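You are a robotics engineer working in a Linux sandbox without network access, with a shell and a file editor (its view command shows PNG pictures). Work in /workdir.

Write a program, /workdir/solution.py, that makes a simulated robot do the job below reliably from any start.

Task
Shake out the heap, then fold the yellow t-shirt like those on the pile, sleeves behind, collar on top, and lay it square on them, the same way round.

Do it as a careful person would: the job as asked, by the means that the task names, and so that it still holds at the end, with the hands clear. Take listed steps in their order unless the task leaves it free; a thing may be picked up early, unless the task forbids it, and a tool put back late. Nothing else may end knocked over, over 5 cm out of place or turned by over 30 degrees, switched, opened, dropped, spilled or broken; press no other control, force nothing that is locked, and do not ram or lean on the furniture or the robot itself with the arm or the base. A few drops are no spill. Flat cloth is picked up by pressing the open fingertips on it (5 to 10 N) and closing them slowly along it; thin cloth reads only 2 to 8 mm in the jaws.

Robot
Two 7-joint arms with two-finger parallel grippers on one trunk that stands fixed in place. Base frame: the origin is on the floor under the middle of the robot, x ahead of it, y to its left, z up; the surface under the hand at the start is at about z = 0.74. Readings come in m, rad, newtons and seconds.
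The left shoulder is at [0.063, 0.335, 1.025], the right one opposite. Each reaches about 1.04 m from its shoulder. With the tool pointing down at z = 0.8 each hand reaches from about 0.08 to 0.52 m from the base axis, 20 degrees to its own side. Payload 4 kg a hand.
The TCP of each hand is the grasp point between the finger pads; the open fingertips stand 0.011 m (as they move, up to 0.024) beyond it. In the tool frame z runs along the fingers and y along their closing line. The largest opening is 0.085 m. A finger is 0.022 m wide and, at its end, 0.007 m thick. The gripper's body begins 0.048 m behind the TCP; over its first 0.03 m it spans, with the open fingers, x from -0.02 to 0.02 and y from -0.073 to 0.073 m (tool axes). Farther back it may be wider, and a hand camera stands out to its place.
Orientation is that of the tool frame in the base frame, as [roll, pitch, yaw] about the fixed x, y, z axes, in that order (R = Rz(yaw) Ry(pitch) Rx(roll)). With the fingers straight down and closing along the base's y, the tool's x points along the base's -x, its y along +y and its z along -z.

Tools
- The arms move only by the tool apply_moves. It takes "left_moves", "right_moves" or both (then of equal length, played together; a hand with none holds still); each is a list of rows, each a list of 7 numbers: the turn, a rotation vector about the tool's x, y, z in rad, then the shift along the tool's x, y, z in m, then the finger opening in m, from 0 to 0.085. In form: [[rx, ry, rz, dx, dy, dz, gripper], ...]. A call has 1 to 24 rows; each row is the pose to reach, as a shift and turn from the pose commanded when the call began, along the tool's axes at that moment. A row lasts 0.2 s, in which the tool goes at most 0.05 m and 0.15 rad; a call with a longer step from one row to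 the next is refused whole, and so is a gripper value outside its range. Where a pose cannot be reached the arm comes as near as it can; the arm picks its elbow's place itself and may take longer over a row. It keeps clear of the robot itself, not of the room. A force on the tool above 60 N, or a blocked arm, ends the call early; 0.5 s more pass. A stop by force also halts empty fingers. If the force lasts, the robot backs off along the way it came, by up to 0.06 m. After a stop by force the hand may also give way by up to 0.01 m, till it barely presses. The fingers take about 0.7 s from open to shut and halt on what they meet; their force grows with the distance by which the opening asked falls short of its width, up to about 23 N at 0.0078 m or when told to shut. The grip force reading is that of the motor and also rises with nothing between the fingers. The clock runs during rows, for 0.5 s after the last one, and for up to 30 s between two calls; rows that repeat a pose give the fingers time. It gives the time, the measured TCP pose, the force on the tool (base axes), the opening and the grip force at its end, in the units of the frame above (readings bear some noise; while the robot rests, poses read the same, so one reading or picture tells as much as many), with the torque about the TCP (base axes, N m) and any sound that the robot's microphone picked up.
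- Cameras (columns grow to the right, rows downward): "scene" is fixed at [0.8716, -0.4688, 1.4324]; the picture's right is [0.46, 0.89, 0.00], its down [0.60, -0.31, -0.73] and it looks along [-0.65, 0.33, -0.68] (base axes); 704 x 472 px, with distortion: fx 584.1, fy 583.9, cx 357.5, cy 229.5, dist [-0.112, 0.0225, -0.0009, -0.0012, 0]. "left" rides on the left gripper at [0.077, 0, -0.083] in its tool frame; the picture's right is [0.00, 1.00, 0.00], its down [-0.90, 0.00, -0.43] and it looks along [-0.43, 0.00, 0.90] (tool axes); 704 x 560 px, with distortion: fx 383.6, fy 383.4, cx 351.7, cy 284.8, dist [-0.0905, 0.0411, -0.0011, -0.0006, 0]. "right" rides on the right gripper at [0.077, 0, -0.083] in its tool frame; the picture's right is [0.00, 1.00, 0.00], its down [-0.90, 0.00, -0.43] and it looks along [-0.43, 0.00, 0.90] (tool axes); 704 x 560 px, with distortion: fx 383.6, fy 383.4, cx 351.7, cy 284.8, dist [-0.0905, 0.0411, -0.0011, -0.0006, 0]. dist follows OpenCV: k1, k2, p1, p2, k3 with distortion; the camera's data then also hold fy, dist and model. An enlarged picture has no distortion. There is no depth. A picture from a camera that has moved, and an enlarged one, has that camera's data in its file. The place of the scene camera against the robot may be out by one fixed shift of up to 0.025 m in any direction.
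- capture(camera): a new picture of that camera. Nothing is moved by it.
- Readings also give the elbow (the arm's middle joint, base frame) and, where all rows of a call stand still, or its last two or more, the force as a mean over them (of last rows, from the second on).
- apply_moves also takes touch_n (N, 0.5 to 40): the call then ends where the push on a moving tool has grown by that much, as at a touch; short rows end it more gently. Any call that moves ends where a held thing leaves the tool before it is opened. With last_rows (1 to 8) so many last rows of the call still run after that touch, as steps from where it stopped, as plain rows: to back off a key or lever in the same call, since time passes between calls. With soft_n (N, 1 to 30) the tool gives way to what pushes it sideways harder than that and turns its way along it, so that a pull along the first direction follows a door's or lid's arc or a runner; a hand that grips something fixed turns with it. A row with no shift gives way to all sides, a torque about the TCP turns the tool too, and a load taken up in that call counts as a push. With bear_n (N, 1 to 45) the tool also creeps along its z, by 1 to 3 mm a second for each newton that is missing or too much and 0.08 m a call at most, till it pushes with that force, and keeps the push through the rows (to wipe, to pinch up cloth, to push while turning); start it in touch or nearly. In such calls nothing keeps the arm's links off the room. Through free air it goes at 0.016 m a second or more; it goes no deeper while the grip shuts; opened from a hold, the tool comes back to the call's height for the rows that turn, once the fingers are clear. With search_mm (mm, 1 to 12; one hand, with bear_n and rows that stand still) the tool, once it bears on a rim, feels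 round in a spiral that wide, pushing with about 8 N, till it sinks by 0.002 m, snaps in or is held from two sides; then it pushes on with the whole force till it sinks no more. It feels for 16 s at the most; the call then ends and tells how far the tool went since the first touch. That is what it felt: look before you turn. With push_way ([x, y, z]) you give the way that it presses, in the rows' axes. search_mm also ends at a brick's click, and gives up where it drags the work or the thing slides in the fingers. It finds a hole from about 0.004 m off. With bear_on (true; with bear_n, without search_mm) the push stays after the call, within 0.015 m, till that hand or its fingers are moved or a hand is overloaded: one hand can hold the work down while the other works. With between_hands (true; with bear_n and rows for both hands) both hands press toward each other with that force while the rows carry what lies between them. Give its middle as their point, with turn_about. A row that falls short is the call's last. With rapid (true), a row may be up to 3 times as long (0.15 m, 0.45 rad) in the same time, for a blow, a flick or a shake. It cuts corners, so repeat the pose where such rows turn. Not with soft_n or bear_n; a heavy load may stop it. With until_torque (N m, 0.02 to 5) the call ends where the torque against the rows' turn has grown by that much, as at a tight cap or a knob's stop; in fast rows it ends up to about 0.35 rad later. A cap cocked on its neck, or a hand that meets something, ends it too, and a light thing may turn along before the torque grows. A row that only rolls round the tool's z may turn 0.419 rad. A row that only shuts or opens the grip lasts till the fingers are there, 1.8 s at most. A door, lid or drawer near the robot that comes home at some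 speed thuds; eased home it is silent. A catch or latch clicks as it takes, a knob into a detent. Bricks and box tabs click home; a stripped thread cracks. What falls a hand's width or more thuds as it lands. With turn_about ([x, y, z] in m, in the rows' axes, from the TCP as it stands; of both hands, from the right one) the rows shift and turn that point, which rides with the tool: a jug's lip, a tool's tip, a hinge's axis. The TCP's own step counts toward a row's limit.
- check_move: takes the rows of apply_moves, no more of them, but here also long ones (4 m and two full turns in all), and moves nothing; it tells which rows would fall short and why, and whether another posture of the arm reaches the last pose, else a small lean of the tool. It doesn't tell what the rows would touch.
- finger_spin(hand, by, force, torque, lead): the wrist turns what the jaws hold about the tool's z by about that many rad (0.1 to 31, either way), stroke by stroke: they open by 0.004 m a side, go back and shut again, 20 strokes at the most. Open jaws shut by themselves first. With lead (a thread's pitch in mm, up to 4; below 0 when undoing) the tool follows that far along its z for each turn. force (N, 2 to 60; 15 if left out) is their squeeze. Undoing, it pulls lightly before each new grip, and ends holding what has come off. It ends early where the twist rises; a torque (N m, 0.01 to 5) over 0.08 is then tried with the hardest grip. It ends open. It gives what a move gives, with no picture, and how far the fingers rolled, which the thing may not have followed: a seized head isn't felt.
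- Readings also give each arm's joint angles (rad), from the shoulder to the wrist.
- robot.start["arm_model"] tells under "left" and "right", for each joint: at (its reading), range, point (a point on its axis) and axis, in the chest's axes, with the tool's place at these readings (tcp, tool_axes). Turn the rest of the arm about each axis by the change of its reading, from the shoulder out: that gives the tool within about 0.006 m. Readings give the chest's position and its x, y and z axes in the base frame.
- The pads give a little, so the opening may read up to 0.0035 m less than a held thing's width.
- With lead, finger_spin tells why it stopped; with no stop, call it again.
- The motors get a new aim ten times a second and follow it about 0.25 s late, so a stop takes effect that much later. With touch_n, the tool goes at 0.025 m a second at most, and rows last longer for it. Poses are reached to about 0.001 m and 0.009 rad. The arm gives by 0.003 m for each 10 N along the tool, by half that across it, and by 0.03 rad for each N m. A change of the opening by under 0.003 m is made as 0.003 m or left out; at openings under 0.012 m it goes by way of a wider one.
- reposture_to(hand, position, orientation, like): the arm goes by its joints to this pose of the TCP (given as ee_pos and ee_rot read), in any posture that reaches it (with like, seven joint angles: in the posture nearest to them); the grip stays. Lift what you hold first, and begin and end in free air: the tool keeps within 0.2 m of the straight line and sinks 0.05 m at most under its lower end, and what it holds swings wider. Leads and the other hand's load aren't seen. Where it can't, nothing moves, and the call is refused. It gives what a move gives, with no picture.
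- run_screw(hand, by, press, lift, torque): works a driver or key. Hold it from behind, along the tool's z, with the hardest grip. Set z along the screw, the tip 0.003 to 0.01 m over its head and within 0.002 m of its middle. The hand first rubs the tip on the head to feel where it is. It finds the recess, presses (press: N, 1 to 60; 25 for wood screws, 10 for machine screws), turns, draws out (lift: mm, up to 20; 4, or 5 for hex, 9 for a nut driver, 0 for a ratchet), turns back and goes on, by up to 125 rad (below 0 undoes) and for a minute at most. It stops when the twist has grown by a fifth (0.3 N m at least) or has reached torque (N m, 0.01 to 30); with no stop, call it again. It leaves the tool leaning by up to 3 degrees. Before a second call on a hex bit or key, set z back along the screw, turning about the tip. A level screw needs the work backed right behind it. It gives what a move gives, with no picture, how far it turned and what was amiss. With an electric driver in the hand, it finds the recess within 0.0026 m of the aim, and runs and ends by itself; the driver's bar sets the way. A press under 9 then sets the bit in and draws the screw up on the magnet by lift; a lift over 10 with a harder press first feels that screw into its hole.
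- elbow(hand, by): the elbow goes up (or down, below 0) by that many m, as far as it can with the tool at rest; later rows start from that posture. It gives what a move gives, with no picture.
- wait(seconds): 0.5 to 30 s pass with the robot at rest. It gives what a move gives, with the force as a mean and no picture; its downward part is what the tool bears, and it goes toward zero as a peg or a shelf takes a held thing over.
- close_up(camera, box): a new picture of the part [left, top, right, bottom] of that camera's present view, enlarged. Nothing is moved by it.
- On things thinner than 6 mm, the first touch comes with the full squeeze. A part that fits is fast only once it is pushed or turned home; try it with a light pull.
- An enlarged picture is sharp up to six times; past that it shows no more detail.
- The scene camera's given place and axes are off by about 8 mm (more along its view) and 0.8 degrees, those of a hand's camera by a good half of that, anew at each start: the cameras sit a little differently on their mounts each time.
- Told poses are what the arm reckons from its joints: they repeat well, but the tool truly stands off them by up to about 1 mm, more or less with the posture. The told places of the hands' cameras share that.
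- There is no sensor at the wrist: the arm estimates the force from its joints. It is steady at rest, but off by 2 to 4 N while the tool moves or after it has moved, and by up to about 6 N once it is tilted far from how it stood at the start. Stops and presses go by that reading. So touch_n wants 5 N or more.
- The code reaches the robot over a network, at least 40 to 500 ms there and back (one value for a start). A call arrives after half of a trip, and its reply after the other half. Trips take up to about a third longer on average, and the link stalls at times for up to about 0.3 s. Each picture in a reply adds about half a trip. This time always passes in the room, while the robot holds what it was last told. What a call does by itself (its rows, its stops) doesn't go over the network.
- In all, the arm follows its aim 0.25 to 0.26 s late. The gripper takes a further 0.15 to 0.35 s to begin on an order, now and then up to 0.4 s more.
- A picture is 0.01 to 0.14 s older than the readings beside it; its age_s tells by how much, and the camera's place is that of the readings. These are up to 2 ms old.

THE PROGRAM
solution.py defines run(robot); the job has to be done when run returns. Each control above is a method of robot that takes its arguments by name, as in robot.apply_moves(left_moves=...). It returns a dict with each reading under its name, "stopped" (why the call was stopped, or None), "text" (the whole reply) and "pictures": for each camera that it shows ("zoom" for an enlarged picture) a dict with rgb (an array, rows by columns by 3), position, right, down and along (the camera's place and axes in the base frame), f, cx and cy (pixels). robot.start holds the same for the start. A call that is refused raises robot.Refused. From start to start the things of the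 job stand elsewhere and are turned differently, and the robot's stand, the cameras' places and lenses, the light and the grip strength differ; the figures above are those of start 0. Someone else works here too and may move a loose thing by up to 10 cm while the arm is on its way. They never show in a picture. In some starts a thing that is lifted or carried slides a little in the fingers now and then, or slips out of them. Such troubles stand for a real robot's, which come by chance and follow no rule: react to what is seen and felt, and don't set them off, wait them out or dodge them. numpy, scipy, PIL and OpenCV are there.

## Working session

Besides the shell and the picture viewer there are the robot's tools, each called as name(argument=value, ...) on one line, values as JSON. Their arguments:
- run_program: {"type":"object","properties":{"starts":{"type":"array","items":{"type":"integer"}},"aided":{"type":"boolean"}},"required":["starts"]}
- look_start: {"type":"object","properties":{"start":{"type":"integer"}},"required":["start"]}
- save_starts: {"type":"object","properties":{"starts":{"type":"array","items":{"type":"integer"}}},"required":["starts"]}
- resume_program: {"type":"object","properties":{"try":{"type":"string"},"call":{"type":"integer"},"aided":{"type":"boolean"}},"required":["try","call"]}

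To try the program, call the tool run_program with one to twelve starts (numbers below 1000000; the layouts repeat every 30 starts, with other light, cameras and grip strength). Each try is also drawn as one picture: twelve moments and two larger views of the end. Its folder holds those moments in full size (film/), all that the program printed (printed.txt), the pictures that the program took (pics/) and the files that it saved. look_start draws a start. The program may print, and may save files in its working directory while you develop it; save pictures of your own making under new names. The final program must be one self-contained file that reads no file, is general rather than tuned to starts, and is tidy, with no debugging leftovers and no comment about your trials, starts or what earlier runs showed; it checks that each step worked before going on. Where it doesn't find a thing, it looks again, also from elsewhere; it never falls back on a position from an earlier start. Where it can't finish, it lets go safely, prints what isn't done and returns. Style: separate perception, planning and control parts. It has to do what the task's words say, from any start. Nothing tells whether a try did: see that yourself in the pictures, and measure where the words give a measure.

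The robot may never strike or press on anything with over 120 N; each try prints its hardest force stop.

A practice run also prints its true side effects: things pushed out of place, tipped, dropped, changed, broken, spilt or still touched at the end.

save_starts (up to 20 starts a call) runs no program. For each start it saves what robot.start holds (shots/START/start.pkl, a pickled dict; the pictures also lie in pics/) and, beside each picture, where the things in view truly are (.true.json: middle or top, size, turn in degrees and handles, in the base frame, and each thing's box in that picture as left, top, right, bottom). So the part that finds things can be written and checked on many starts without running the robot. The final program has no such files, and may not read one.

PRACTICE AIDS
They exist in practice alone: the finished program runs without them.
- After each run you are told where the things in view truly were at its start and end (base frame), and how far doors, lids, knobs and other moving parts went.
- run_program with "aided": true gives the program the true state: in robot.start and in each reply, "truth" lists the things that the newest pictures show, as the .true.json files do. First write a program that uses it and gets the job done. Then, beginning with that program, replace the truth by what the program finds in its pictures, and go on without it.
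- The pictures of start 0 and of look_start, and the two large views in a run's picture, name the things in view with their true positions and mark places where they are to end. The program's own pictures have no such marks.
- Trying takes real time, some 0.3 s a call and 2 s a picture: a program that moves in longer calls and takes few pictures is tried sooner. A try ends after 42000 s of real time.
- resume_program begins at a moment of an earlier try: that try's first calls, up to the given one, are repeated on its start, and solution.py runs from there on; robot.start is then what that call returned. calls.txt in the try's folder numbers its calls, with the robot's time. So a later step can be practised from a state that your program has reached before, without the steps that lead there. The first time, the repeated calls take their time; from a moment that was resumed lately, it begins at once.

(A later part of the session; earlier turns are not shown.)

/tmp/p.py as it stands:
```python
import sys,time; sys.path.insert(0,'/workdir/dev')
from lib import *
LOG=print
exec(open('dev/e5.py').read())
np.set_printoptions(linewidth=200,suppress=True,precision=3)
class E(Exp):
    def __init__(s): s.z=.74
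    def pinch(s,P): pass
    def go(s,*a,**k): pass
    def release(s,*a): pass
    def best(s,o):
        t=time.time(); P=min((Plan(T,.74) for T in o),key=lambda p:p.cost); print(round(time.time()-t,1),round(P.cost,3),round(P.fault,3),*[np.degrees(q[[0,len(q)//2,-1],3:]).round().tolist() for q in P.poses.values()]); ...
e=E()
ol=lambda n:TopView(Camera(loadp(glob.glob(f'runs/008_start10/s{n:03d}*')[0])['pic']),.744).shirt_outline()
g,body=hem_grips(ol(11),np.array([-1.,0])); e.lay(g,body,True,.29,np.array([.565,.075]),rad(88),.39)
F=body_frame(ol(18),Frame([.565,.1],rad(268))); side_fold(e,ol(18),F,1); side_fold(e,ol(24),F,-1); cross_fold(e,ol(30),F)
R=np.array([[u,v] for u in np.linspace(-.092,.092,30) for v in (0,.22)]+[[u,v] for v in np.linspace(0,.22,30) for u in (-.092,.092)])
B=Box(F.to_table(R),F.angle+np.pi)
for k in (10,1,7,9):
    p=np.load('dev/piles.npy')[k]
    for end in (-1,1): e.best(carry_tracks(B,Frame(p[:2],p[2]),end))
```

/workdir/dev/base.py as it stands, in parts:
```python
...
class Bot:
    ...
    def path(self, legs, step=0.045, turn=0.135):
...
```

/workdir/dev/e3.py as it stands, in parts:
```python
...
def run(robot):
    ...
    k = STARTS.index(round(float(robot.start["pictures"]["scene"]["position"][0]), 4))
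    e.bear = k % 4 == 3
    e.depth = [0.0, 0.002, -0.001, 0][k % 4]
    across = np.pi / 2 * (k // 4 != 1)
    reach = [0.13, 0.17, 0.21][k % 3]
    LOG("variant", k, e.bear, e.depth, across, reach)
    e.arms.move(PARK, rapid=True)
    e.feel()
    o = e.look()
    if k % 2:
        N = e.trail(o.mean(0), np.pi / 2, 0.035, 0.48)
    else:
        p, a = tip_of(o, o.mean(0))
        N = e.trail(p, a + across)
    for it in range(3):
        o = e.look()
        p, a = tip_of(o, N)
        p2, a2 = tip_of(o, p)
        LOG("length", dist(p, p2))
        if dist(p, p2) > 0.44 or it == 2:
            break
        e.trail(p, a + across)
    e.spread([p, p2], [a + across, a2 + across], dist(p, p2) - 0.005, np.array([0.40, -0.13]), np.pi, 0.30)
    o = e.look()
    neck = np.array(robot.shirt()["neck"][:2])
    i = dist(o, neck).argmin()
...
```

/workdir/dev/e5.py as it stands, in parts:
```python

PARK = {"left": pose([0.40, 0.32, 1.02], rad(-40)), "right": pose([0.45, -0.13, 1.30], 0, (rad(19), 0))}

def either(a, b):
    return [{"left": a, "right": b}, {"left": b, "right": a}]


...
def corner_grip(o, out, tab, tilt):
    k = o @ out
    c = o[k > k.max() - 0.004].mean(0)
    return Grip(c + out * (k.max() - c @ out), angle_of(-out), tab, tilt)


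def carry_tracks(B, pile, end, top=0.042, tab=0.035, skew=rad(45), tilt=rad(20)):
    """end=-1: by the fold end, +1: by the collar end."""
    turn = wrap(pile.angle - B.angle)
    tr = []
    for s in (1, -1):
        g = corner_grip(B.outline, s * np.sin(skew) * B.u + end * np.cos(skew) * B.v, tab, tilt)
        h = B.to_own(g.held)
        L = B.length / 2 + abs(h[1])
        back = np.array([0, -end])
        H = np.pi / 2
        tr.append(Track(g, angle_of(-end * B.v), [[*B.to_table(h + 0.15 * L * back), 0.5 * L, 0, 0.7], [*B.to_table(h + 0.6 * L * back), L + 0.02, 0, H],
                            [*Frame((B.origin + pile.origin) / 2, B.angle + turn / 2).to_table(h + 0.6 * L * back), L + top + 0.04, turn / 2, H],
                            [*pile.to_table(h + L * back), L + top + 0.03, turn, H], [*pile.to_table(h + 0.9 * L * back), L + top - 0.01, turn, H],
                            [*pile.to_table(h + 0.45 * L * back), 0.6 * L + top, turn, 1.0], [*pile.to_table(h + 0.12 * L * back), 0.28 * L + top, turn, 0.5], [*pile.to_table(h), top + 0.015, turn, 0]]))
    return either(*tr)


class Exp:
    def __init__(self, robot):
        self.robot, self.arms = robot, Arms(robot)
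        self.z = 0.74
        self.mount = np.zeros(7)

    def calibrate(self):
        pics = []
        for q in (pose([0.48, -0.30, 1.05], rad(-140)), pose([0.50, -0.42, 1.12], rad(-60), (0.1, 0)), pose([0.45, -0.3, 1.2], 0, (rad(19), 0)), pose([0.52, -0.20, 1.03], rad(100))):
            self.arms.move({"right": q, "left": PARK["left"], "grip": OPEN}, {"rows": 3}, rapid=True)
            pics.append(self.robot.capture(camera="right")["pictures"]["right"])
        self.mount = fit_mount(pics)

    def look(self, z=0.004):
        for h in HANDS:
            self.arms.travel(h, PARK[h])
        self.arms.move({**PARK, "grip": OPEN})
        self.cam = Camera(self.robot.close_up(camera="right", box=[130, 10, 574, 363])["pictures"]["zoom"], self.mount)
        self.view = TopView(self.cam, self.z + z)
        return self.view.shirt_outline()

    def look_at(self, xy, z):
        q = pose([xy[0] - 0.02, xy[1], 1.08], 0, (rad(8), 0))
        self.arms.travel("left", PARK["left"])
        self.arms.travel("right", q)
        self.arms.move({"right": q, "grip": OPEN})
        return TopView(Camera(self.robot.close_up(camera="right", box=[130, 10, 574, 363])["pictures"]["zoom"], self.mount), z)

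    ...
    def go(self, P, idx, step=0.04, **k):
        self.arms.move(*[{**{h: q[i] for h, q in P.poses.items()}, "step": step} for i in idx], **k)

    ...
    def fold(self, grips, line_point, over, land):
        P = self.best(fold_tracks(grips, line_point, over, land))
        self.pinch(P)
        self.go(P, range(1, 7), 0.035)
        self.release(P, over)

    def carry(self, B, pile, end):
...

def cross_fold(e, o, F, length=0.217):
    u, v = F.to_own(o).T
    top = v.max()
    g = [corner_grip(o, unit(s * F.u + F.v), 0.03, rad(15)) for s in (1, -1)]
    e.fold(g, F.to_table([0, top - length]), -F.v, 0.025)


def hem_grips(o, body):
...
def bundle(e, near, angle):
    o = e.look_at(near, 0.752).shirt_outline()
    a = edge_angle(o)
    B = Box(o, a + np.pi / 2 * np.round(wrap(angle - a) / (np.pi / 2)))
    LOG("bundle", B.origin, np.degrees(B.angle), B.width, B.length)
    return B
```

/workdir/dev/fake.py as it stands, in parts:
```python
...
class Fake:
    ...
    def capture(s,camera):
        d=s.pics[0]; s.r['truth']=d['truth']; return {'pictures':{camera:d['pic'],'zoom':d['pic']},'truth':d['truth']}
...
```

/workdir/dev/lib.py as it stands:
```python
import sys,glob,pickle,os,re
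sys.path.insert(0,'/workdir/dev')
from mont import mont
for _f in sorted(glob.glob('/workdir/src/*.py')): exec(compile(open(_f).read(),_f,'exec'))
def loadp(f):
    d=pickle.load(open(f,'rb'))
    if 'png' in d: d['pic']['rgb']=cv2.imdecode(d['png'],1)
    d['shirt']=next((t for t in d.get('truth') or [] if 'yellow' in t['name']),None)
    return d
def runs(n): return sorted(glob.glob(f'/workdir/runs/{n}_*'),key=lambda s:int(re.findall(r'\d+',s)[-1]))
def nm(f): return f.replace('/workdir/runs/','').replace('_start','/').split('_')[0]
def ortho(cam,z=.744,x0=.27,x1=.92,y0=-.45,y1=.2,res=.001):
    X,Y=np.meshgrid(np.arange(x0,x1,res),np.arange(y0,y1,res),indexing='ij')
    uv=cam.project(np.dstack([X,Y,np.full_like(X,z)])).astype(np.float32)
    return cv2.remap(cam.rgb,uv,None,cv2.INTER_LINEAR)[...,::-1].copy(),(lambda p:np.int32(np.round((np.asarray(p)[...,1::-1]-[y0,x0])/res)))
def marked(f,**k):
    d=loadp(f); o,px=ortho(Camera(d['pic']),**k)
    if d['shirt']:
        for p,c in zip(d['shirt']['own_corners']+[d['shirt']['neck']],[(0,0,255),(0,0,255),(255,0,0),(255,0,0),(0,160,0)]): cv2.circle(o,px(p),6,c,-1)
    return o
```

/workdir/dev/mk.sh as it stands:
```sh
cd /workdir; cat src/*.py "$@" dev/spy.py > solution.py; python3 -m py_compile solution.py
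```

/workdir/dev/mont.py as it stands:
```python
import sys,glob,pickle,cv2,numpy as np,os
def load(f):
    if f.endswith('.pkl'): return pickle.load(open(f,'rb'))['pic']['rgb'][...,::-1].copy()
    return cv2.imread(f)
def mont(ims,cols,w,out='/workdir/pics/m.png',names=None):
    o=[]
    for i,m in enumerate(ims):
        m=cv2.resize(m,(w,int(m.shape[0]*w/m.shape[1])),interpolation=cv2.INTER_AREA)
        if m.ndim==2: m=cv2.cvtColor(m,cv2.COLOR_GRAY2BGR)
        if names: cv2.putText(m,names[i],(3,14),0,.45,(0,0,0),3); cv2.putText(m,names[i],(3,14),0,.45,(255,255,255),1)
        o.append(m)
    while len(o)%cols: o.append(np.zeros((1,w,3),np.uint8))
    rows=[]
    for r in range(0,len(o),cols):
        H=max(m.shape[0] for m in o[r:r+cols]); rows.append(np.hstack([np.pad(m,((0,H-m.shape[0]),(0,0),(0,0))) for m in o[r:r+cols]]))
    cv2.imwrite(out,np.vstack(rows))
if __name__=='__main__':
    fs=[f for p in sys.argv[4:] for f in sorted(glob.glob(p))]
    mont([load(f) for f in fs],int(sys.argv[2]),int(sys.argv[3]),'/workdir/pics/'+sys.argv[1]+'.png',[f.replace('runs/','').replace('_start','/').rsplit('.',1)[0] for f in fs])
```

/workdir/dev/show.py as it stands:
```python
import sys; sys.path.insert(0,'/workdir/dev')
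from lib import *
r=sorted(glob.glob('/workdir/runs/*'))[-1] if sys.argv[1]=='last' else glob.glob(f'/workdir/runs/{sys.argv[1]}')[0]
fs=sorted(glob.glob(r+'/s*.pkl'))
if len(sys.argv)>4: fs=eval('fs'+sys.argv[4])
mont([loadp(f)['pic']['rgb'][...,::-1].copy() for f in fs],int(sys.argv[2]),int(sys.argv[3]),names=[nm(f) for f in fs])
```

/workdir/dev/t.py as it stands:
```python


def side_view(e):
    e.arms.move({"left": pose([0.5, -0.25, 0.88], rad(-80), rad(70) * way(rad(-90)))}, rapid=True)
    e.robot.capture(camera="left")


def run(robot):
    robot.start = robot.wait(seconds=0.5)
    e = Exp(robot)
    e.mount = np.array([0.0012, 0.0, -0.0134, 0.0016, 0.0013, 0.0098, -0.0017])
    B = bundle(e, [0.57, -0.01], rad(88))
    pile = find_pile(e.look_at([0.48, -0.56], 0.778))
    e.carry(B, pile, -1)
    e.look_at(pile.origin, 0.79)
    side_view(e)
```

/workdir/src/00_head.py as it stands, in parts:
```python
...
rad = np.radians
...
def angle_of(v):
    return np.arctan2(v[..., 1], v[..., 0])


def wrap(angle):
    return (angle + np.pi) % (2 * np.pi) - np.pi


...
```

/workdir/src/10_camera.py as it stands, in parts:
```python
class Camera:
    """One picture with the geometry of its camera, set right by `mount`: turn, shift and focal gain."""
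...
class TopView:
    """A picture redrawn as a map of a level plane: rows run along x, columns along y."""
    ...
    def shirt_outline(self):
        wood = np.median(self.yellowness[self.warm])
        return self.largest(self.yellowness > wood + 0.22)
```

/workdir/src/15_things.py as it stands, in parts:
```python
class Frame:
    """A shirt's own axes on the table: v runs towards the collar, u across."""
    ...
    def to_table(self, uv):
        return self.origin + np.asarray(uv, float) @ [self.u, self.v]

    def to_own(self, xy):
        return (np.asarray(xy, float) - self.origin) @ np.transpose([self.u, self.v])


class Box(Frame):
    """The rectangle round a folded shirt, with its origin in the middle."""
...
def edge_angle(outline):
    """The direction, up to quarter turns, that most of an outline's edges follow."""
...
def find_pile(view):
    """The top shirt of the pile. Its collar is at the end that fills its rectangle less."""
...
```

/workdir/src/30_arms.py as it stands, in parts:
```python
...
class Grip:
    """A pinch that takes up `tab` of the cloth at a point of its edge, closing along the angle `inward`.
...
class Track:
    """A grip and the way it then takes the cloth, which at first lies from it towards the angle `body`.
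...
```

```bash
cd /workdir && sed -i 's/pose(\[0.40, 0.32, 1.02\], rad(-40))/pose([0.48, 0.30, 0.98], rad(-20))/' dev/e5.py && sh dev/mk.sh dev/e5.py dev/t.py
```

```text
(no output)
```

resume_program(try="009_start10", call=88, aided=true)

```text
start 10: the program ran to its end; ended at 357 s after 27 calls; force stops 0; side effects: none; picture: runs/010_start10/film.png
truly, at the start (base frame, m): yellow t-shirt middle [0.477, -0.287, 0.767], its own corners (two of the hem, then the upper outer ends) [[0.48, -0.297, 0.741], [0.493, -0.24, 0.741], [0.503, -0.201, 0.742], [0.455, -0.376, 0.741]], the middle of its top edge [0.558, -0.216, 0.743], 24% lying open; folded blue t-shirt middle [0.453, -0.568, 0.771], turned -76.0 degrees; folded red t-shirt middle [0.464, -0.565, 0.75], turned -78.0 degrees
truly, at the end (base frame, m): yellow t-shirt middle [0.448, -0.571, 0.794], its own corners (two of the hem, then the upper outer ends) [[0.549, -0.518, 0.786], [0.559, -0.603, 0.786], [0.51, -0.572, 0.787], [0.5, -0.545, 0.787]], the middle of its top edge [0.545, -0.554, 0.789], 29% lying open; folded blue t-shirt middle [0.453, -0.568, 0.771], turned -76.0 degrees; folded red t-shirt middle [0.464, -0.565, 0.75], turned -78.0 degrees
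```

```bash
cd /workdir && python3 dev/show.py last 4 480 && cat $(ls -d runs/* | tail -1)/log.txt | cut -c1-420
```

```text
#1 wait run t=290.9 real=1 rows= 
#2 reposture_to look_at t=296.5 real=5 rows= l[0.48, 0.299, 0.98] F2.9 w0.0852 sw1 
#3 reposture_to look_at t=299.9 real=7 rows= r[0.55, -0.01, 1.08] F-0.4 w0.0852 sw1 
#4 apply_moves look_at t=301.3 real=8 rows=1 r[0.55, -0.01, 1.081] F-0.5 w0.0852 sw1 
#5 close_up bundle t=None real=9 [0.782, [[0.542, 0.096, 0.756], [0.612, 0.086, 0.754], [0.575, 0.007, 0.744], [0.555, 0.005, 0.744]], 0.29, [0.576, 0.079, 0.746]]
bundle [0.5669, -0.0094] 85.8967 0.2102 0.2182
#6 reposture_to look_at t=303.7 real=11 rows= l[0.48, 0.299, 0.98] F2.7 w0.0852 sw1 
#7 reposture_to look_at t=308.5 real=14 rows= r[0.459, -0.56, 1.08] F1.1 w0.0852 sw0 
#8 apply_moves look_at t=309.7 real=15 rows=1 r[0.46, -0.56, 1.08] F1.3 w0.0852 sw0 
#9 close_up run t=None real=16 
plan 0.2246 0.0029 [[18.0, 7.0, -50.0], [18.0, -33.0, -120.0]] [[-10.0, 19.0, 41.0], [10.0, 24.0, -31.0]]
#10 reposture_to pinch t=315.4 real=20 rows= r[0.654, -0.117, 0.84] F-0.4 w0.0852 sw3 
#11 reposture_to pinch t=319.0 real=22 rows= l[0.471, -0.099, 0.84] F1.8 w0.0852 sw0 
CHECK {'stopped': None, 'text': 'every row is in reach', 'every row is in reach': ''}
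#13 apply_moves pinch t=323.8 real=56 rows=12 l[0.479, -0.092, 0.769] F8.7 w0.006 sw-1 r[0.649, -0.108, 0.77] F5.4 w0.0055 sw4 
#14 capture run t=None real=68 [0.788, [[0.542, 0.095, 0.756], [0.613, 0.085, 0.754], [0.576, 0.006, 0.745], [0.555, 0.003, 0.745]], 0.29, [0.579, 0.073, 0.746]]
#15 apply_moves go t=330.7 real=152 rows=24 l[0.526, -0.429, 1.01] F4.1 w0.0053 sw15 r[0.578, -0.581, 1.022] F-0.2 w0.0048 sw-18 
#16 apply_moves go t=332.3 real=175 rows=3 l[0.534, -0.458, 1.013] F4.2 w0.0053 sw16 r[0.579, -0.619, 1.022] F-0.8 w0.0048 sw-18 
#17 capture run t=None real=184 [1.021, [[0.554, -0.526, 0.799], [0.574, -0.59, 0.796], [0.561, -0.563, 0.855], [0.553, -0.532, 0.867]], 0.11, [0.584, -0.545, 0.824]]
#18 capture run t=None real=196 [1.021, [[0.55, -0.527, 0.799], [0.569, -0.591, 0.795], [0.558, -0.564, 0.855], [0.549, -0.533, 0.867]], 0.11, [0.58, -0.546, 0.823]]
#19 capture run t=None real=207 [1.021, [[0.551, -0.527, 0.799], [0.57, -0.591, 0.795], [0.559, -0.564, 0.855], [0.55, -0.532, 0.867]], 0.11, [0.58, -0.546, 0.823]]
#20 apply_moves go t=339.5 real=278 rows=12 l[0.355, -0.508, 0.817] F2.9 w0.0053 sw12 r[0.391, -0.667, 0.819] F0.4 w0.0048 sw-6 
#21 apply_moves release t=342.8 real=306 rows=7 l[0.322, -0.486, 0.896] F3.7 w0.0281 sw10 r[0.365, -0.693, 0.903] F-2.2 w0.0281 sw-6 
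#22 reposture_to look_at t=347.0 real=309 rows= l[0.48, 0.3, 0.98] F2.5 w0.0281 sw0 
#23 reposture_to look_at t=349.6 real=311 rows= r[0.433, -0.567, 1.08] F-0.4 w0.0281 sw0 
#24 apply_moves look_at t=351.4 real=312 rows=1 r[0.433, -0.566, 1.08] F-0.6 w0.0852 sw0 
#25 close_up run t=None real=313 [0.817, [[0.549, -0.518, 0.786], [0.559, -0.603, 0.786], [0.51, -0.572, 0.787], [0.5, -0.545, 0.787]], 0.29, [0.545, -0.554, 0.789]]
#26 apply_moves side_view t=355.8 real=316 rows=6 l[0.499, -0.25, 0.881] F5.0 w0.0281 sw67 
#27 capture run t=None real=318 
```

View /workdir/pics/m.png

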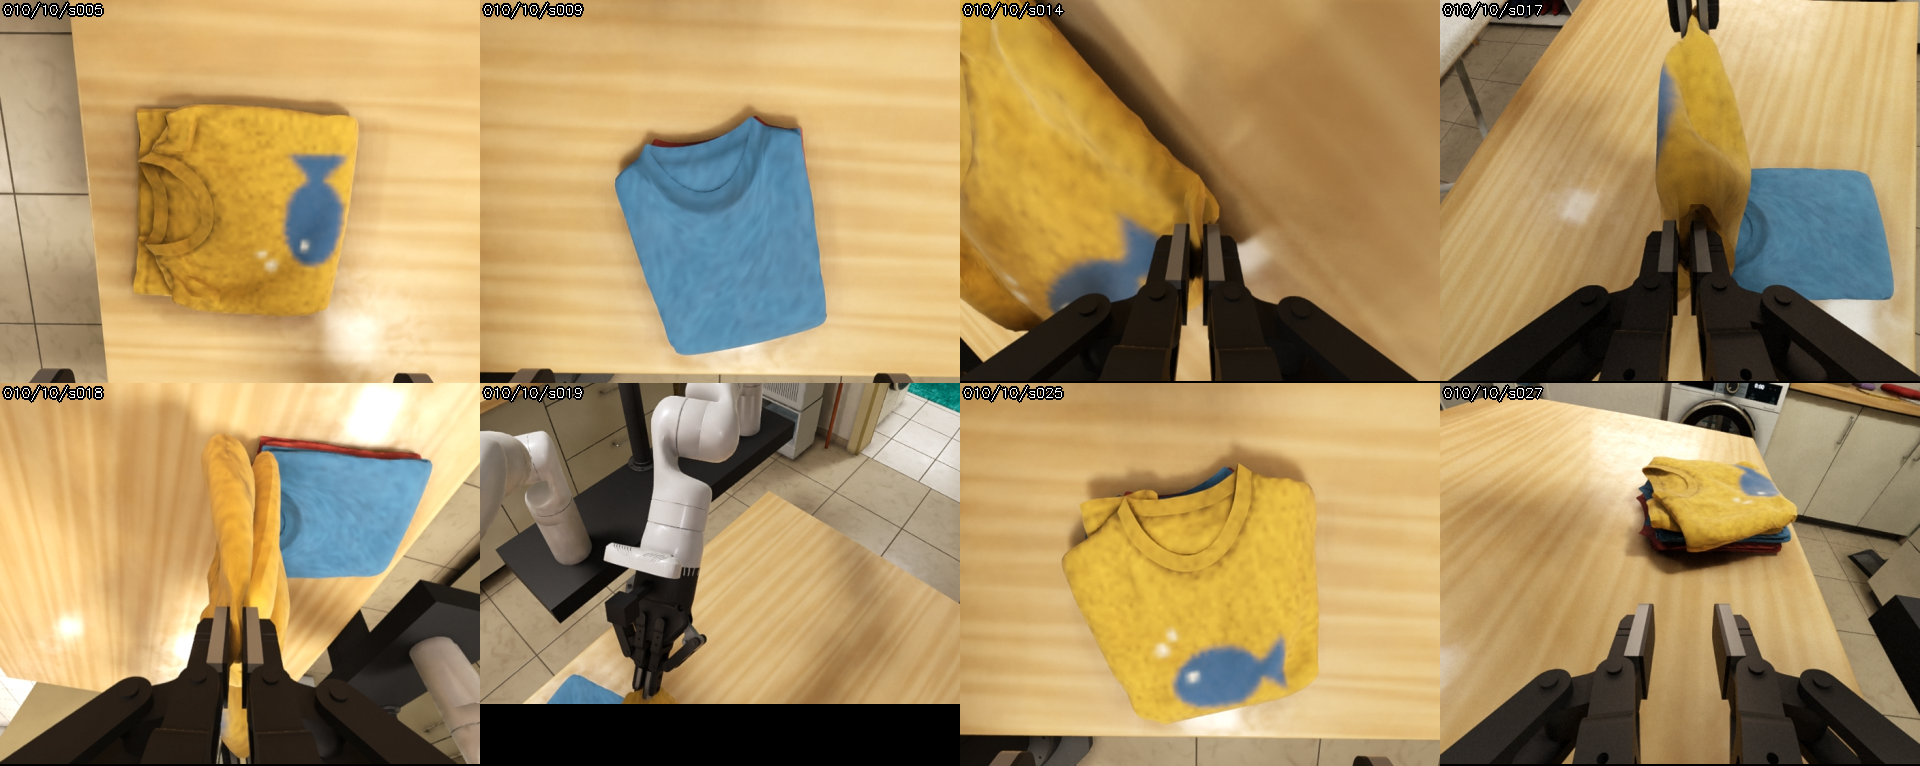

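```bash
cd /workdir && python3 - <<'E'
s=open('dev/e5.py').read()
s=s.replace('''        h = B.to_own(g.held)
''','''        if end > 0:
            own = B.to_own(B.outline)
            vv = B.length / 2 - 0.06
            g = Grip(B.to_table([s * (s * own[np.abs(own[:, 1] - vv) < 0.01, 0]).max(), vv]), angle_of(-s * B.u), tab, tilt)
        h = B.to_own(g.held)
''')
open('dev/e5.py','w').write(s)
E
sed -i 's/pile, -1/pile, 1/' dev/t.py; python3 /tmp/p.py | tail -8; sh dev/mk.sh dev/e5.py dev/t.py
```

```text
0.7 0.269 0.003 [[18.0, 6.0, -49.0], [22.0, -45.0, -76.0], [17.0, -33.0, -120.0]] [[-11.0, 21.0, 41.0], [-4.0, 13.0, -76.0], [18.0, 25.0, -31.0]]
0.8 0.617 0.007 [[24.0, 4.0, 54.0], [12.0, -41.0, -77.0], [16.0, -41.0, 14.0]] [[-13.0, 12.0, -111.0], [-3.0, 24.0, -76.0], [-7.0, 29.0, -166.0]]
0.8 0.526 0.005 [[17.0, 7.0, -50.0], [52.0, -57.0, -85.0], [32.0, -38.0, -132.0]] [[-12.0, 23.0, 39.0], [28.0, 43.0, -87.0], [19.0, 34.0, -42.0]]
0.7 0.939 0.017 [[17.0, -5.0, 91.0], [13.0, -48.0, -76.0], [44.0, -53.0, -2.0]] [[-18.0, 23.0, 98.0], [3.0, 30.0, 87.0], [-0.0, 30.0, 2.0]]
0.8 0.325 0.004 [[18.0, 6.0, -49.0], [35.0, -45.0, -59.0], [27.0, -48.0, -107.0]] [[-11.0, 22.0, 41.0], [3.0, 10.0, -61.0], [11.0, 29.0, -17.0]]
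0.8 0.763 0.008 [[16.0, -5.0, 94.0], [18.0, -58.0, -59.0], [30.0, -45.0, 27.0]] [[-18.0, 22.0, 97.0], [-10.0, 17.0, 102.0], [-9.0, 22.0, 27.0]]
0.8 23.219 0.377 [[17.0, 6.0, -51.0], [56.0, -71.0, -117.0], [7.0, -43.0, -158.0]] [[-13.0, 23.0, 40.0], [13.0, 16.0, -113.0], [28.0, 12.0, -68.0]]
0.6 5.599 0.204 [[16.0, -6.0, 96.0], [-3.0, -51.0, -94.0], [33.0, -72.0, -27.0]] [[-17.0, 21.0, 98.0], [3.0, 32.0, 67.0], [14.0, 30.0, -23.0]]
```

resume_program(try="009_start10", call=88, aided=true)

```text
start 10: the program ran to its end; ended at 380 s after 27 calls; force stops 0; side effects: none; picture: runs/011_start10/film.png
truly, at the start (base frame, m): yellow t-shirt middle [0.477, -0.287, 0.767], its own corners (two of the hem, then the upper outer ends) [[0.48, -0.297, 0.741], [0.493, -0.24, 0.741], [0.503, -0.201, 0.742], [0.455, -0.376, 0.741]], the middle of its top edge [0.558, -0.216, 0.743], 24% lying open; folded blue t-shirt middle [0.453, -0.568, 0.771], turned -76.0 degrees; folded red t-shirt middle [0.464, -0.565, 0.75], turned -78.0 degrees
truly, at the end (base frame, m): yellow t-shirt middle [0.444, -0.579, 0.798], its own corners (two of the hem, then the upper outer ends) [[0.542, -0.512, 0.783], [0.524, -0.578, 0.788], [0.423, -0.59, 0.786], [0.443, -0.57, 0.787]], the middle of its top edge [0.518, -0.556, 0.788], 26% lying open; folded blue t-shirt middle [0.453, -0.568, 0.771], turned -76.0 degrees; folded red t-shirt middle [0.464, -0.565, 0.75], turned -78.0 degrees
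```

```bash
cd /workdir && python3 dev/show.py last 3 560 '[2:]' && tail -n +11 $(ls -d runs/* | tail -1)/log.txt | cut -c1-420
```

```text
plan 0.3504 0.0055 [[17.0, -3.0, 79.0], [13.0, -39.0, 15.0]] [[-12.0, 14.0, -102.0], [-9.0, 31.0, -166.0]]
#10 reposture_to pinch t=320.9 real=23 rows= r[0.663, 0.026, 0.839] F0.1 w0.0852 sw39 
#11 reposture_to pinch t=329.7 real=29 rows= l[0.474, 0.049, 0.838] F2.1 w0.0852 sw-1 
CHECK {'stopped': None, 'text': 'every row is in reach', 'every row is in reach': ''}
#13 apply_moves pinch t=334.5 real=61 rows=12 l[0.485, 0.046, 0.77] F12.4 w0.0048 sw-4 r[0.657, 0.028, 0.771] F5.2 w0.0053 sw8 
#14 capture run t=None real=71 [0.782, [[0.536, 0.097, 0.755], [0.615, 0.084, 0.754], [0.575, 0.008, 0.744], [0.554, 0.006, 0.744]], 0.28, [0.575, 0.08, 0.754]]
#15 apply_moves go t=342.0 real=175 rows=24 l[0.402, -0.325, 0.993] F3.2 w0.0043 sw27 r[0.5, -0.438, 0.997] F0.1 w0.0048 sw6 
#16 apply_moves go t=345.6 real=224 rows=9 l[0.327, -0.513, 0.988] F2.5 w0.0043 sw42 r[0.369, -0.666, 0.993] F-0.4 w0.0048 sw-1 
#17 capture run t=None real=232 [1.008, [[0.352, -0.597, 0.977], [0.382, -0.605, 0.942], [0.331, -0.609, 0.92], [0.329, -0.596, 0.922]], 0.12, [0.365, -0.607, 0.948]]
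#18 capture run t=None real=243 [1.008, [[0.352, -0.597, 0.978], [0.382, -0.605, 0.942], [0.331, -0.609, 0.92], [0.329, -0.596, 0.922]], 0.12, [0.365, -0.607, 0.948]]
#19 capture run t=None real=253 
#20 apply_moves go t=353.2 real=342 rows=15 l[0.476, -0.473, 0.815] F7.3 w0.0043 sw31 r[0.521, -0.633, 0.817] F1.5 w0.0048 sw-14 
#21 apply_moves release t=356.8 real=369 rows=7 l[0.486, -0.437, 0.894] F4.6 w0.0283 sw31 r[0.547, -0.652, 0.899] F-0.3 w0.0276 sw27 
#22 reposture_to look_at t=363.7 real=374 rows= l[0.48, 0.3, 0.98] F0.9 w0.0283 sw1 
#23 reposture_to look_at t=373.6 real=380 rows= r[0.433, -0.567, 1.079] F-0.3 w0.0281 sw1 
#24 apply_moves look_at t=375.6 real=382 rows=1 r[0.433, -0.568, 1.08] F-0.3 w0.0847 sw1 
#25 close_up run t=None real=383 [0.83, [[0.542, -0.512, 0.783], [0.524, -0.578, 0.788], [0.423, -0.59, 0.786], [0.443, -0.57, 0.787]], 0.26, [0.518, -0.556, 0.788]]
#26 apply_moves side_view t=379.3 real=385 rows=6 l[0.501, -0.25, 0.881] F6.2 w0.0283 sw67 
#27 capture run t=None real=387 
```

View /workdir/pics/m.png

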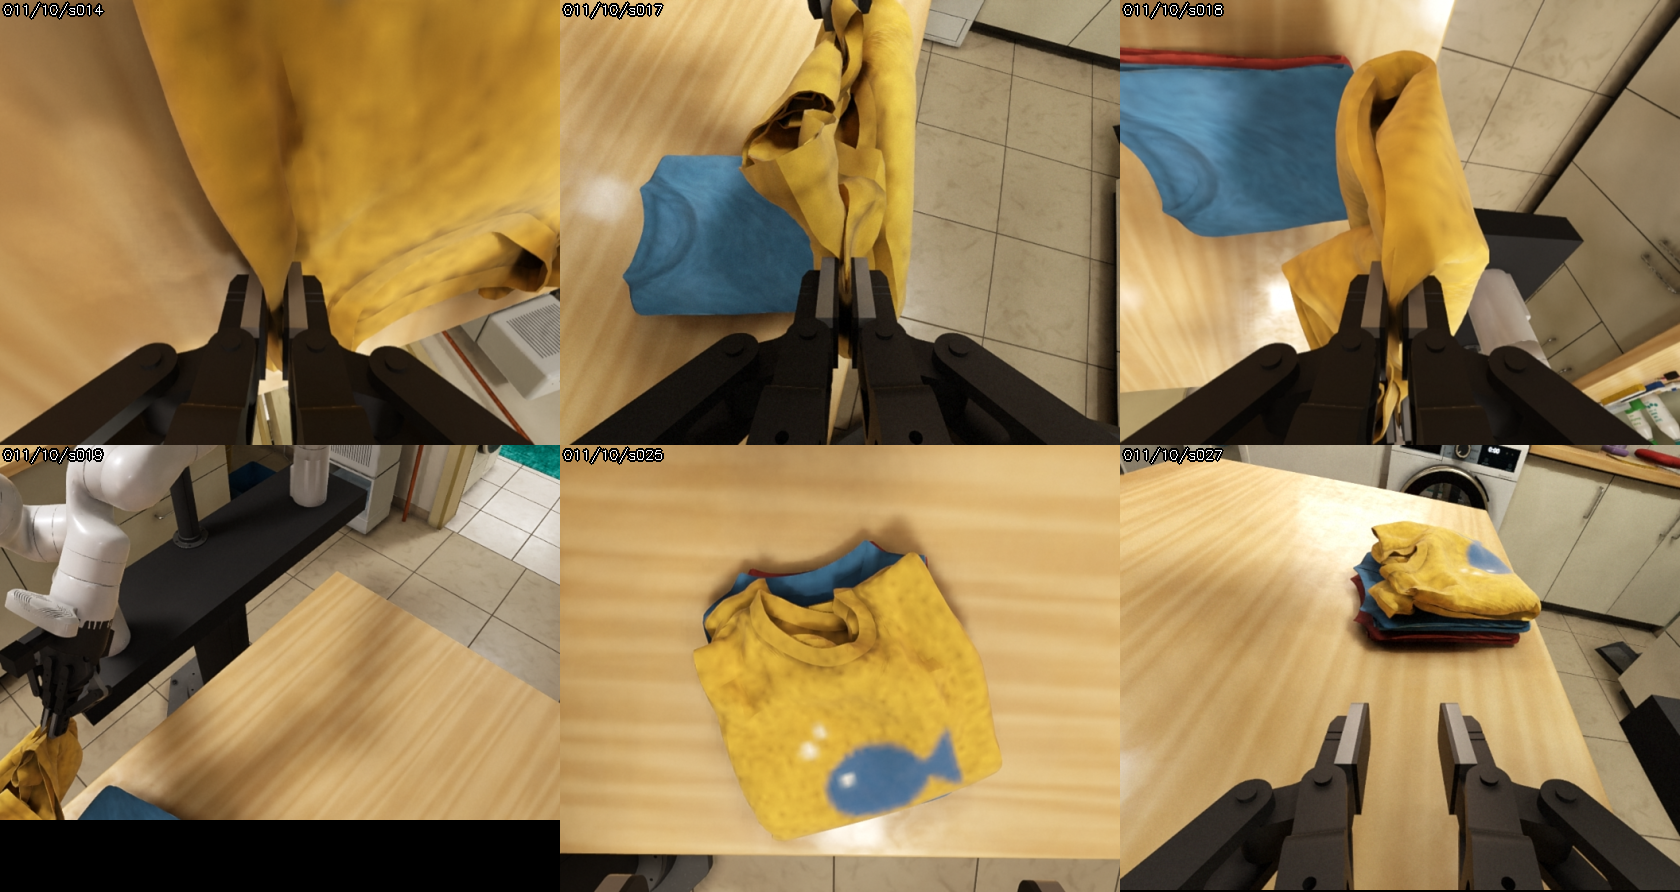

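```bash
cd /workdir && cat > /tmp/v.py <<'E'
import sys; sys.path.insert(0,'/workdir/dev')
from lib import *
M=np.array([0.0012, 0.0, -0.0134, 0.0016, 0.0013, 0.0098, -0.0017])
def o(f,c,z,a=14):
    im,px=ortho(Camera(loadp(glob.glob(f)[0])['pic'],M),z,c[0]-.16,c[0]+.16,c[1]-.16,c[1]+.16,.0005)
    F=Frame(c,rad(a))
    for m,col in ((0,(0,0,255)),(.025,(0,160,0))):
        cv2.polylines(im,[px(F.to_table(np.array([[1,1],[1,-1],[-1,-1],[-1,1]])*[.0945+m,.1145+m]))],True,col,1)
    return im
mont([o('runs/010_start10/s009*',(.453,-.568),.776),o('runs/010_start10/s025*',(.453,-.568),.795),o('runs/011_start10/s025*',(.453,-.568),.795)],3,600)
E
python3 /tmp/v.py
```

```text
(no output)
```

View /workdir/pics/m.png

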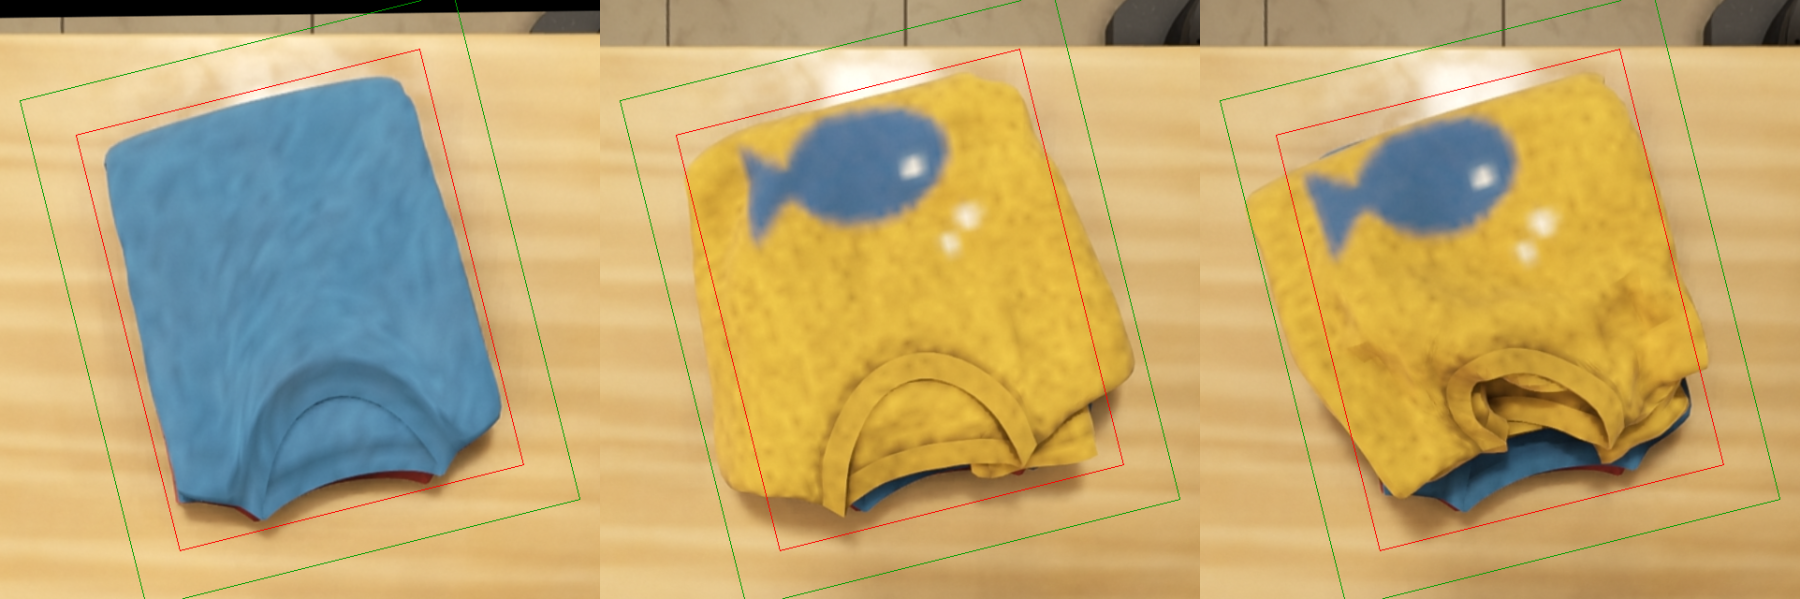

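```bash
cd /workdir && python3 - <<'E'
s=open('dev/e5.py').read()
a=s.index('def carry_tracks'); b=s.index('class Exp:')
s=s[:a]+'''def carry_tracks(B, pile, end, flip=True, top=0.042, tab=0.035, skew=rad(45), tilt=rad(20)):
    """end=-1: by the fold end, +1: by the collar end."""
    turn = wrap(pile.angle - B.angle + np.pi * flip)
    tr = []
    for s in (1, -1):
        g = corner_grip(B.outline, s * np.sin(skew) * B.u + end * np.cos(skew) * B.v, tab, tilt)
        h = B.to_own(g.held)
        k = h * [-1 if flip else 1, 1]
        L = B.length / 2 + abs(h[1])
        back = np.array([0, -end])
        H = np.pi / 2
        p = lambda a: np.pi - a if flip else a
        c = h * [0, 1]
        mid = Frame((B.to_table(c + 0.6 * L * back) + pile.to_table(c + L * back)) / 2, B.angle + turn / 2)
        tr.append(Track(g, angle_of(-end * B.v), [[*B.to_table(h + 0.15 * L * back), 0.5 * L, 0, 0.7], [*B.to_table(h + 0.6 * L * back), L + 0.02, 0, H],
                            [*mid.to_table([h[0], 0]), L + top + 0.04, turn / 2, H],
                            [*pile.to_table(k + L * back), L + top + 0.03, turn, H], [*pile.to_table(k + 0.9 * L * back), L + top - 0.01, turn, H],
                            [*pile.to_table(k + 0.45 * L * back), 0.6 * L + top, turn, p(1.0)], [*pile.to_table(k + 0.12 * L * back), 0.28 * L + top, turn, p(0.5)], [*pile.to_table(k), top + 0.015, turn, p(0)]]))
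    return either(*tr)


'''+s[b:]
s=s.replace('''        self.robot.capture(camera="right")
        self.go(P, [1, 2, 3, 4, 4, 4])
        for c in ("left", "right", "scene"):
''','''        self.go(P, [1, 2, 3, 4, 4])
        for c in ("right",):
''')
s+='''

def hem_fold(e, o, F, length=0.223):
    top = F.to_own(o)[:, 1].max()
    g, body = hem_grips(o, F.v)
    e.fold(g, F.to_table([0, top - length]), F.v, 0.022)
'''
open('dev/e5.py','w').write(s)
s=open('/workdir/dev/t.py').read()
s=s[:s.index('    B = bundle')]+'''    o = e.look()
    a = edge_angle(o)
    F = Box(o, a + np.pi / 2 * np.round(wrap(rad(268) - a) / (np.pi / 2)))
    hem_fold(e, o, F)
    B = bundle(e, F.to_table([0, 0.11]), F.angle)
    pile = find_pile(e.look_at([0.48, -0.56], 0.778))
    e.carry(B, pile, -1)
    e.look_at(pile.origin, 0.79)
    side_view(e)
'''
open('/workdir/dev/t.py','w').write(s)
E
sed -i 's/cross_fold(e/hem_fold(e/; s/B=Box(F.to_table(R),F.angle+np.pi)/B=Box(F.to_table(R+[0,.21]),F.angle)/' /tmp/p.py; python3 /tmp/p.py | tail -9; sh dev/mk.sh dev/e5.py dev/t.py
cat > dev/fin.py <<'E'
import sys; sys.path.insert(0,'/workdir/dev')
from lib import *
M=np.array([0.0012, 0.0, -0.0134, 0.0016, 0.0013, 0.0098, -0.0017])
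def o(f,z):
    d=loadp(f); cam=Camera(d['pic'],M); ol=TopView(cam,z).shirt_outline()
    p=next((t for t in d['truth'] if 'blue' in t['name']),None)
    if z>.78: F=Frame(p['centre'][:2],rad(p['yaw']+90))
    else: a=edge_angle(ol); F=Box(ol,a+np.pi/2*np.round(wrap(rad(90)-a)/(np.pi/2)))
    c=F.origin; print(np.ptp(F.to_own(ol),axis=0))
    im,px=ortho(cam,z,c[0]-.16,c[0]+.16,c[1]-.16,c[1]+.16,.0005)
    cv2.polylines(im,[px(F.to_table(np.array([[1,1],[1,-1],[-1,-1],[-1,1]])*[.0945,.1145]))],True,(0,0,255),1)
    return im
fs=sorted(glob.glob(sorted(glob.glob('/workdir/runs/*'))[-1]+'/s*.pkl'))
raw=lambda f:cv2.resize(loadp(f)['pic']['rgb'][:,72:-72,::-1],(640,640))
mont([o(fs[-5],.752),raw(fs[-3]),o(fs[-2],.795),raw(fs[-1])],4,490)
E
```

```text
0.6 0.467 0.008 [[11.0, -7.0, -176.0], [9.0, -5.0, -179.0], [19.0, -3.0, -182.0]] [[3.0, 0.0, -5.0], [-1.0, 16.0, -5.0], [14.0, 45.0, 0.0]]
0.5 0.215 0.003 [[12.0, -21.0, 41.0], [26.0, -43.0, -77.0], [18.0, -33.0, -120.0]] [[-16.0, -9.0, -49.0], [-6.0, 10.0, -76.0], [18.0, 24.0, -31.0]]
0.6 0.858 0.011 [[15.0, -3.0, -58.0], [10.0, -42.0, -75.0], [1.0, -53.0, -31.0]] [[1.0, 21.0, 36.0], [5.0, 8.0, -76.0], [-19.0, 14.0, -121.0]]
0.5 0.387 0.004 [[12.0, -22.0, 41.0], [52.0, -57.0, -78.0], [25.0, -39.0, -133.0]] [[-16.0, -9.0, -49.0], [9.0, 13.0, -88.0], [21.0, 22.0, -43.0]]
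0.8 1.197 0.013 [[17.0, -5.0, -64.0], [10.0, -49.0, -86.0], [28.0, -69.0, -49.0]] [[1.0, 21.0, 39.0], [-2.0, 5.0, -85.0], [-5.0, 15.0, -131.0]]
0.5 0.297 0.003 [[12.0, -21.0, 41.0], [30.0, -48.0, -60.0], [27.0, -48.0, -107.0]] [[-16.0, -9.0, -49.0], [10.0, 23.0, -61.0], [10.0, 32.0, -17.0]]
0.4 1.386 0.033 [[21.0, -5.0, -39.0], [11.0, -60.0, -66.0], [14.0, -52.0, -16.0]] [[2.0, 20.0, 37.0], [-14.0, 7.0, -64.0], [-24.0, -18.0, -109.0]]
0.5 23.961 0.38 [[12.0, -21.0, 41.0], [42.0, -79.0, -93.0], [14.0, -39.0, -158.0]] [[-16.0, -9.0, -49.0], [22.0, 30.0, -131.0], [28.0, 11.0, -68.0]]
0.5 32.466 0.41 [[15.0, -5.0, -64.0], [3.0, -48.0, -116.0], [48.0, -63.0, -53.0]] [[-1.0, 23.0, 42.0], [5.0, 16.0, -111.0], [22.0, 47.0, -158.0]]
```

resume_program(try="008_start10", call=76, aided=true)

```text
start 10: the program ran to its end; ended at 354 s after 33 calls; force stops 0; side effects: none; picture: runs/012_start10/film.png
truly, at the start (base frame, m): yellow t-shirt middle [0.477, -0.287, 0.767], its own corners (two of the hem, then the upper outer ends) [[0.48, -0.297, 0.741], [0.493, -0.24, 0.741], [0.503, -0.201, 0.742], [0.455, -0.376, 0.741]], the middle of its top edge [0.558, -0.216, 0.743], 24% lying open; folded blue t-shirt middle [0.453, -0.568, 0.771], turned -76.0 degrees; folded red t-shirt middle [0.464, -0.565, 0.75], turned -78.0 degrees
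truly, at the end (base frame, m): yellow t-shirt middle [0.452, -0.577, 0.796], its own corners (two of the hem, then the upper outer ends) [[0.532, -0.493, 0.787], [0.565, -0.643, 0.778], [0.498, -0.557, 0.786], [0.504, -0.573, 0.802]], the middle of its top edge [0.561, -0.555, 0.783], 30% lying open; folded blue t-shirt middle [0.453, -0.568, 0.771], turned -76.0 degrees; folded red t-shirt middle [0.464, -0.565, 0.75], turned -78.0 degrees
```

```bash
cd /workdir && python3 dev/fin.py && grep -v look $(ls -d runs/* | tail -1)/log.txt | cut -c1-420
```

```text
[0.19989221 0.21824947]
[0.22083716 0.22194537]
#1 wait run t=262.5 real=1 rows= 
#5 close_up run t=None real=7 [0.766, [[0.543, 0.098, 0.756], [0.614, 0.088, 0.755], [0.519, -0.24, 0.761], [0.593, -0.24, 0.756]], 0.53, [0.556, -0.323, 0.743]]
plan 0.4293 0.005 [[8.0, -26.0, 13.0], [17.0, -2.0, -3.0]] [[3.0, -1.0, -4.0], [12.0, 42.0, -2.0]]
#6 reposture_to pinch t=274.9 real=11 rows= r[0.653, 0.09, 0.832] F-0.4 w0.0852 sw2 
#7 reposture_to pinch t=278.9 real=14 rows= l[0.494, 0.112, 0.84] F2.6 w0.0852 sw1 
CHECK {'stopped': None, 'text': 'every row is in reach', 'every row is in reach': ''}
#9 apply_moves pinch t=283.6 real=41 rows=12 l[0.496, 0.106, 0.768] F7.7 w0.0036 sw8 r[0.653, 0.084, 0.768] F5.6 w0.0031 sw1 
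#10 apply_moves go t=288.5 real=87 rows=19 l[0.47, -0.305, 0.784] F3.2 w0.0031 sw-30 r[0.626, -0.326, 0.777] F-0.9 w0.0029 sw26 
#11 apply_moves release t=291.2 real=111 rows=7 l[0.455, -0.322, 0.864] F1.7 w0.0281 sw-29 r[0.613, -0.379, 0.856] F-3.0 w0.0281 sw24 
#15 close_up bundle t=None real=120 [0.78, [[0.514, -0.329, 0.749], [0.595, -0.325, 0.744], [0.524, -0.238, 0.758], [0.596, -0.236, 0.752]], 0.28, [0.558, -0.323, 0.742]]
bundle [0.5589, -0.2236] -92.2325 0.1999 0.2182
#19 close_up run t=None real=126 
plan 0.2344 0.0037 [[11.0, -22.0, 42.0], [20.0, -33.0, -120.0]] [[-16.0, -9.0, -48.0], [17.0, 25.0, -31.0]]
#20 reposture_to pinch t=317.1 real=133 rows= r[0.656, -0.128, 0.838] F0.3 w0.0852 sw1 
#21 reposture_to pinch t=322.4 real=137 rows= l[0.476, -0.123, 0.842] F3.2 w0.0281 sw-0 
CHECK {'stopped': None, 'text': 'every row is in reach', 'every row is in reach': ''}
#23 apply_moves pinch t=327.2 real=173 rows=12 l[0.485, -0.13, 0.77] F8.4 w0.0065 sw4 r[0.65, -0.135, 0.77] F6.3 w0.006 sw3 
#24 apply_moves go t=332.8 real=251 rows=22 l[0.533, -0.46, 1.007] F2.7 w0.0053 sw10 r[0.58, -0.617, 1.017] F-0.4 w0.0053 sw3 SHORT 0.008 [-0.553, 0.939, 0.007, 0.483, -0.105, 1.908, -0.787] 
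#25 capture run t=None real=257 [1.017, [[0.538, -0.498, 0.799], [0.585, -0.63, 0.806], [0.534, -0.545, 0.853], [0.581, -0.548, 0.862]], 0.1, [0.577, -0.54, 0.798]]
#26 apply_moves go t=337.3 real=313 rows=12 l[0.356, -0.509, 0.816] F4.9 w0.0053 sw6 r[0.387, -0.666, 0.818] F0.6 w0.0048 sw18 
#27 apply_moves release t=339.9 real=341 rows=7 l[0.321, -0.487, 0.895] F2.6 w0.0281 sw5 r[0.353, -0.692, 0.903] F-0.7 w0.0281 sw17 
#31 close_up run t=None real=349 [0.822, [[0.532, -0.493, 0.787], [0.565, -0.643, 0.778], [0.498, -0.557, 0.786], [0.504, -0.573, 0.802]], 0.3, [0.561, -0.555, 0.783]]
#32 apply_moves side_view t=353.1 real=351 rows=6 l[0.499, -0.25, 0.879] F3.9 w0.0281 sw67 
#33 capture run t=None real=352 
```

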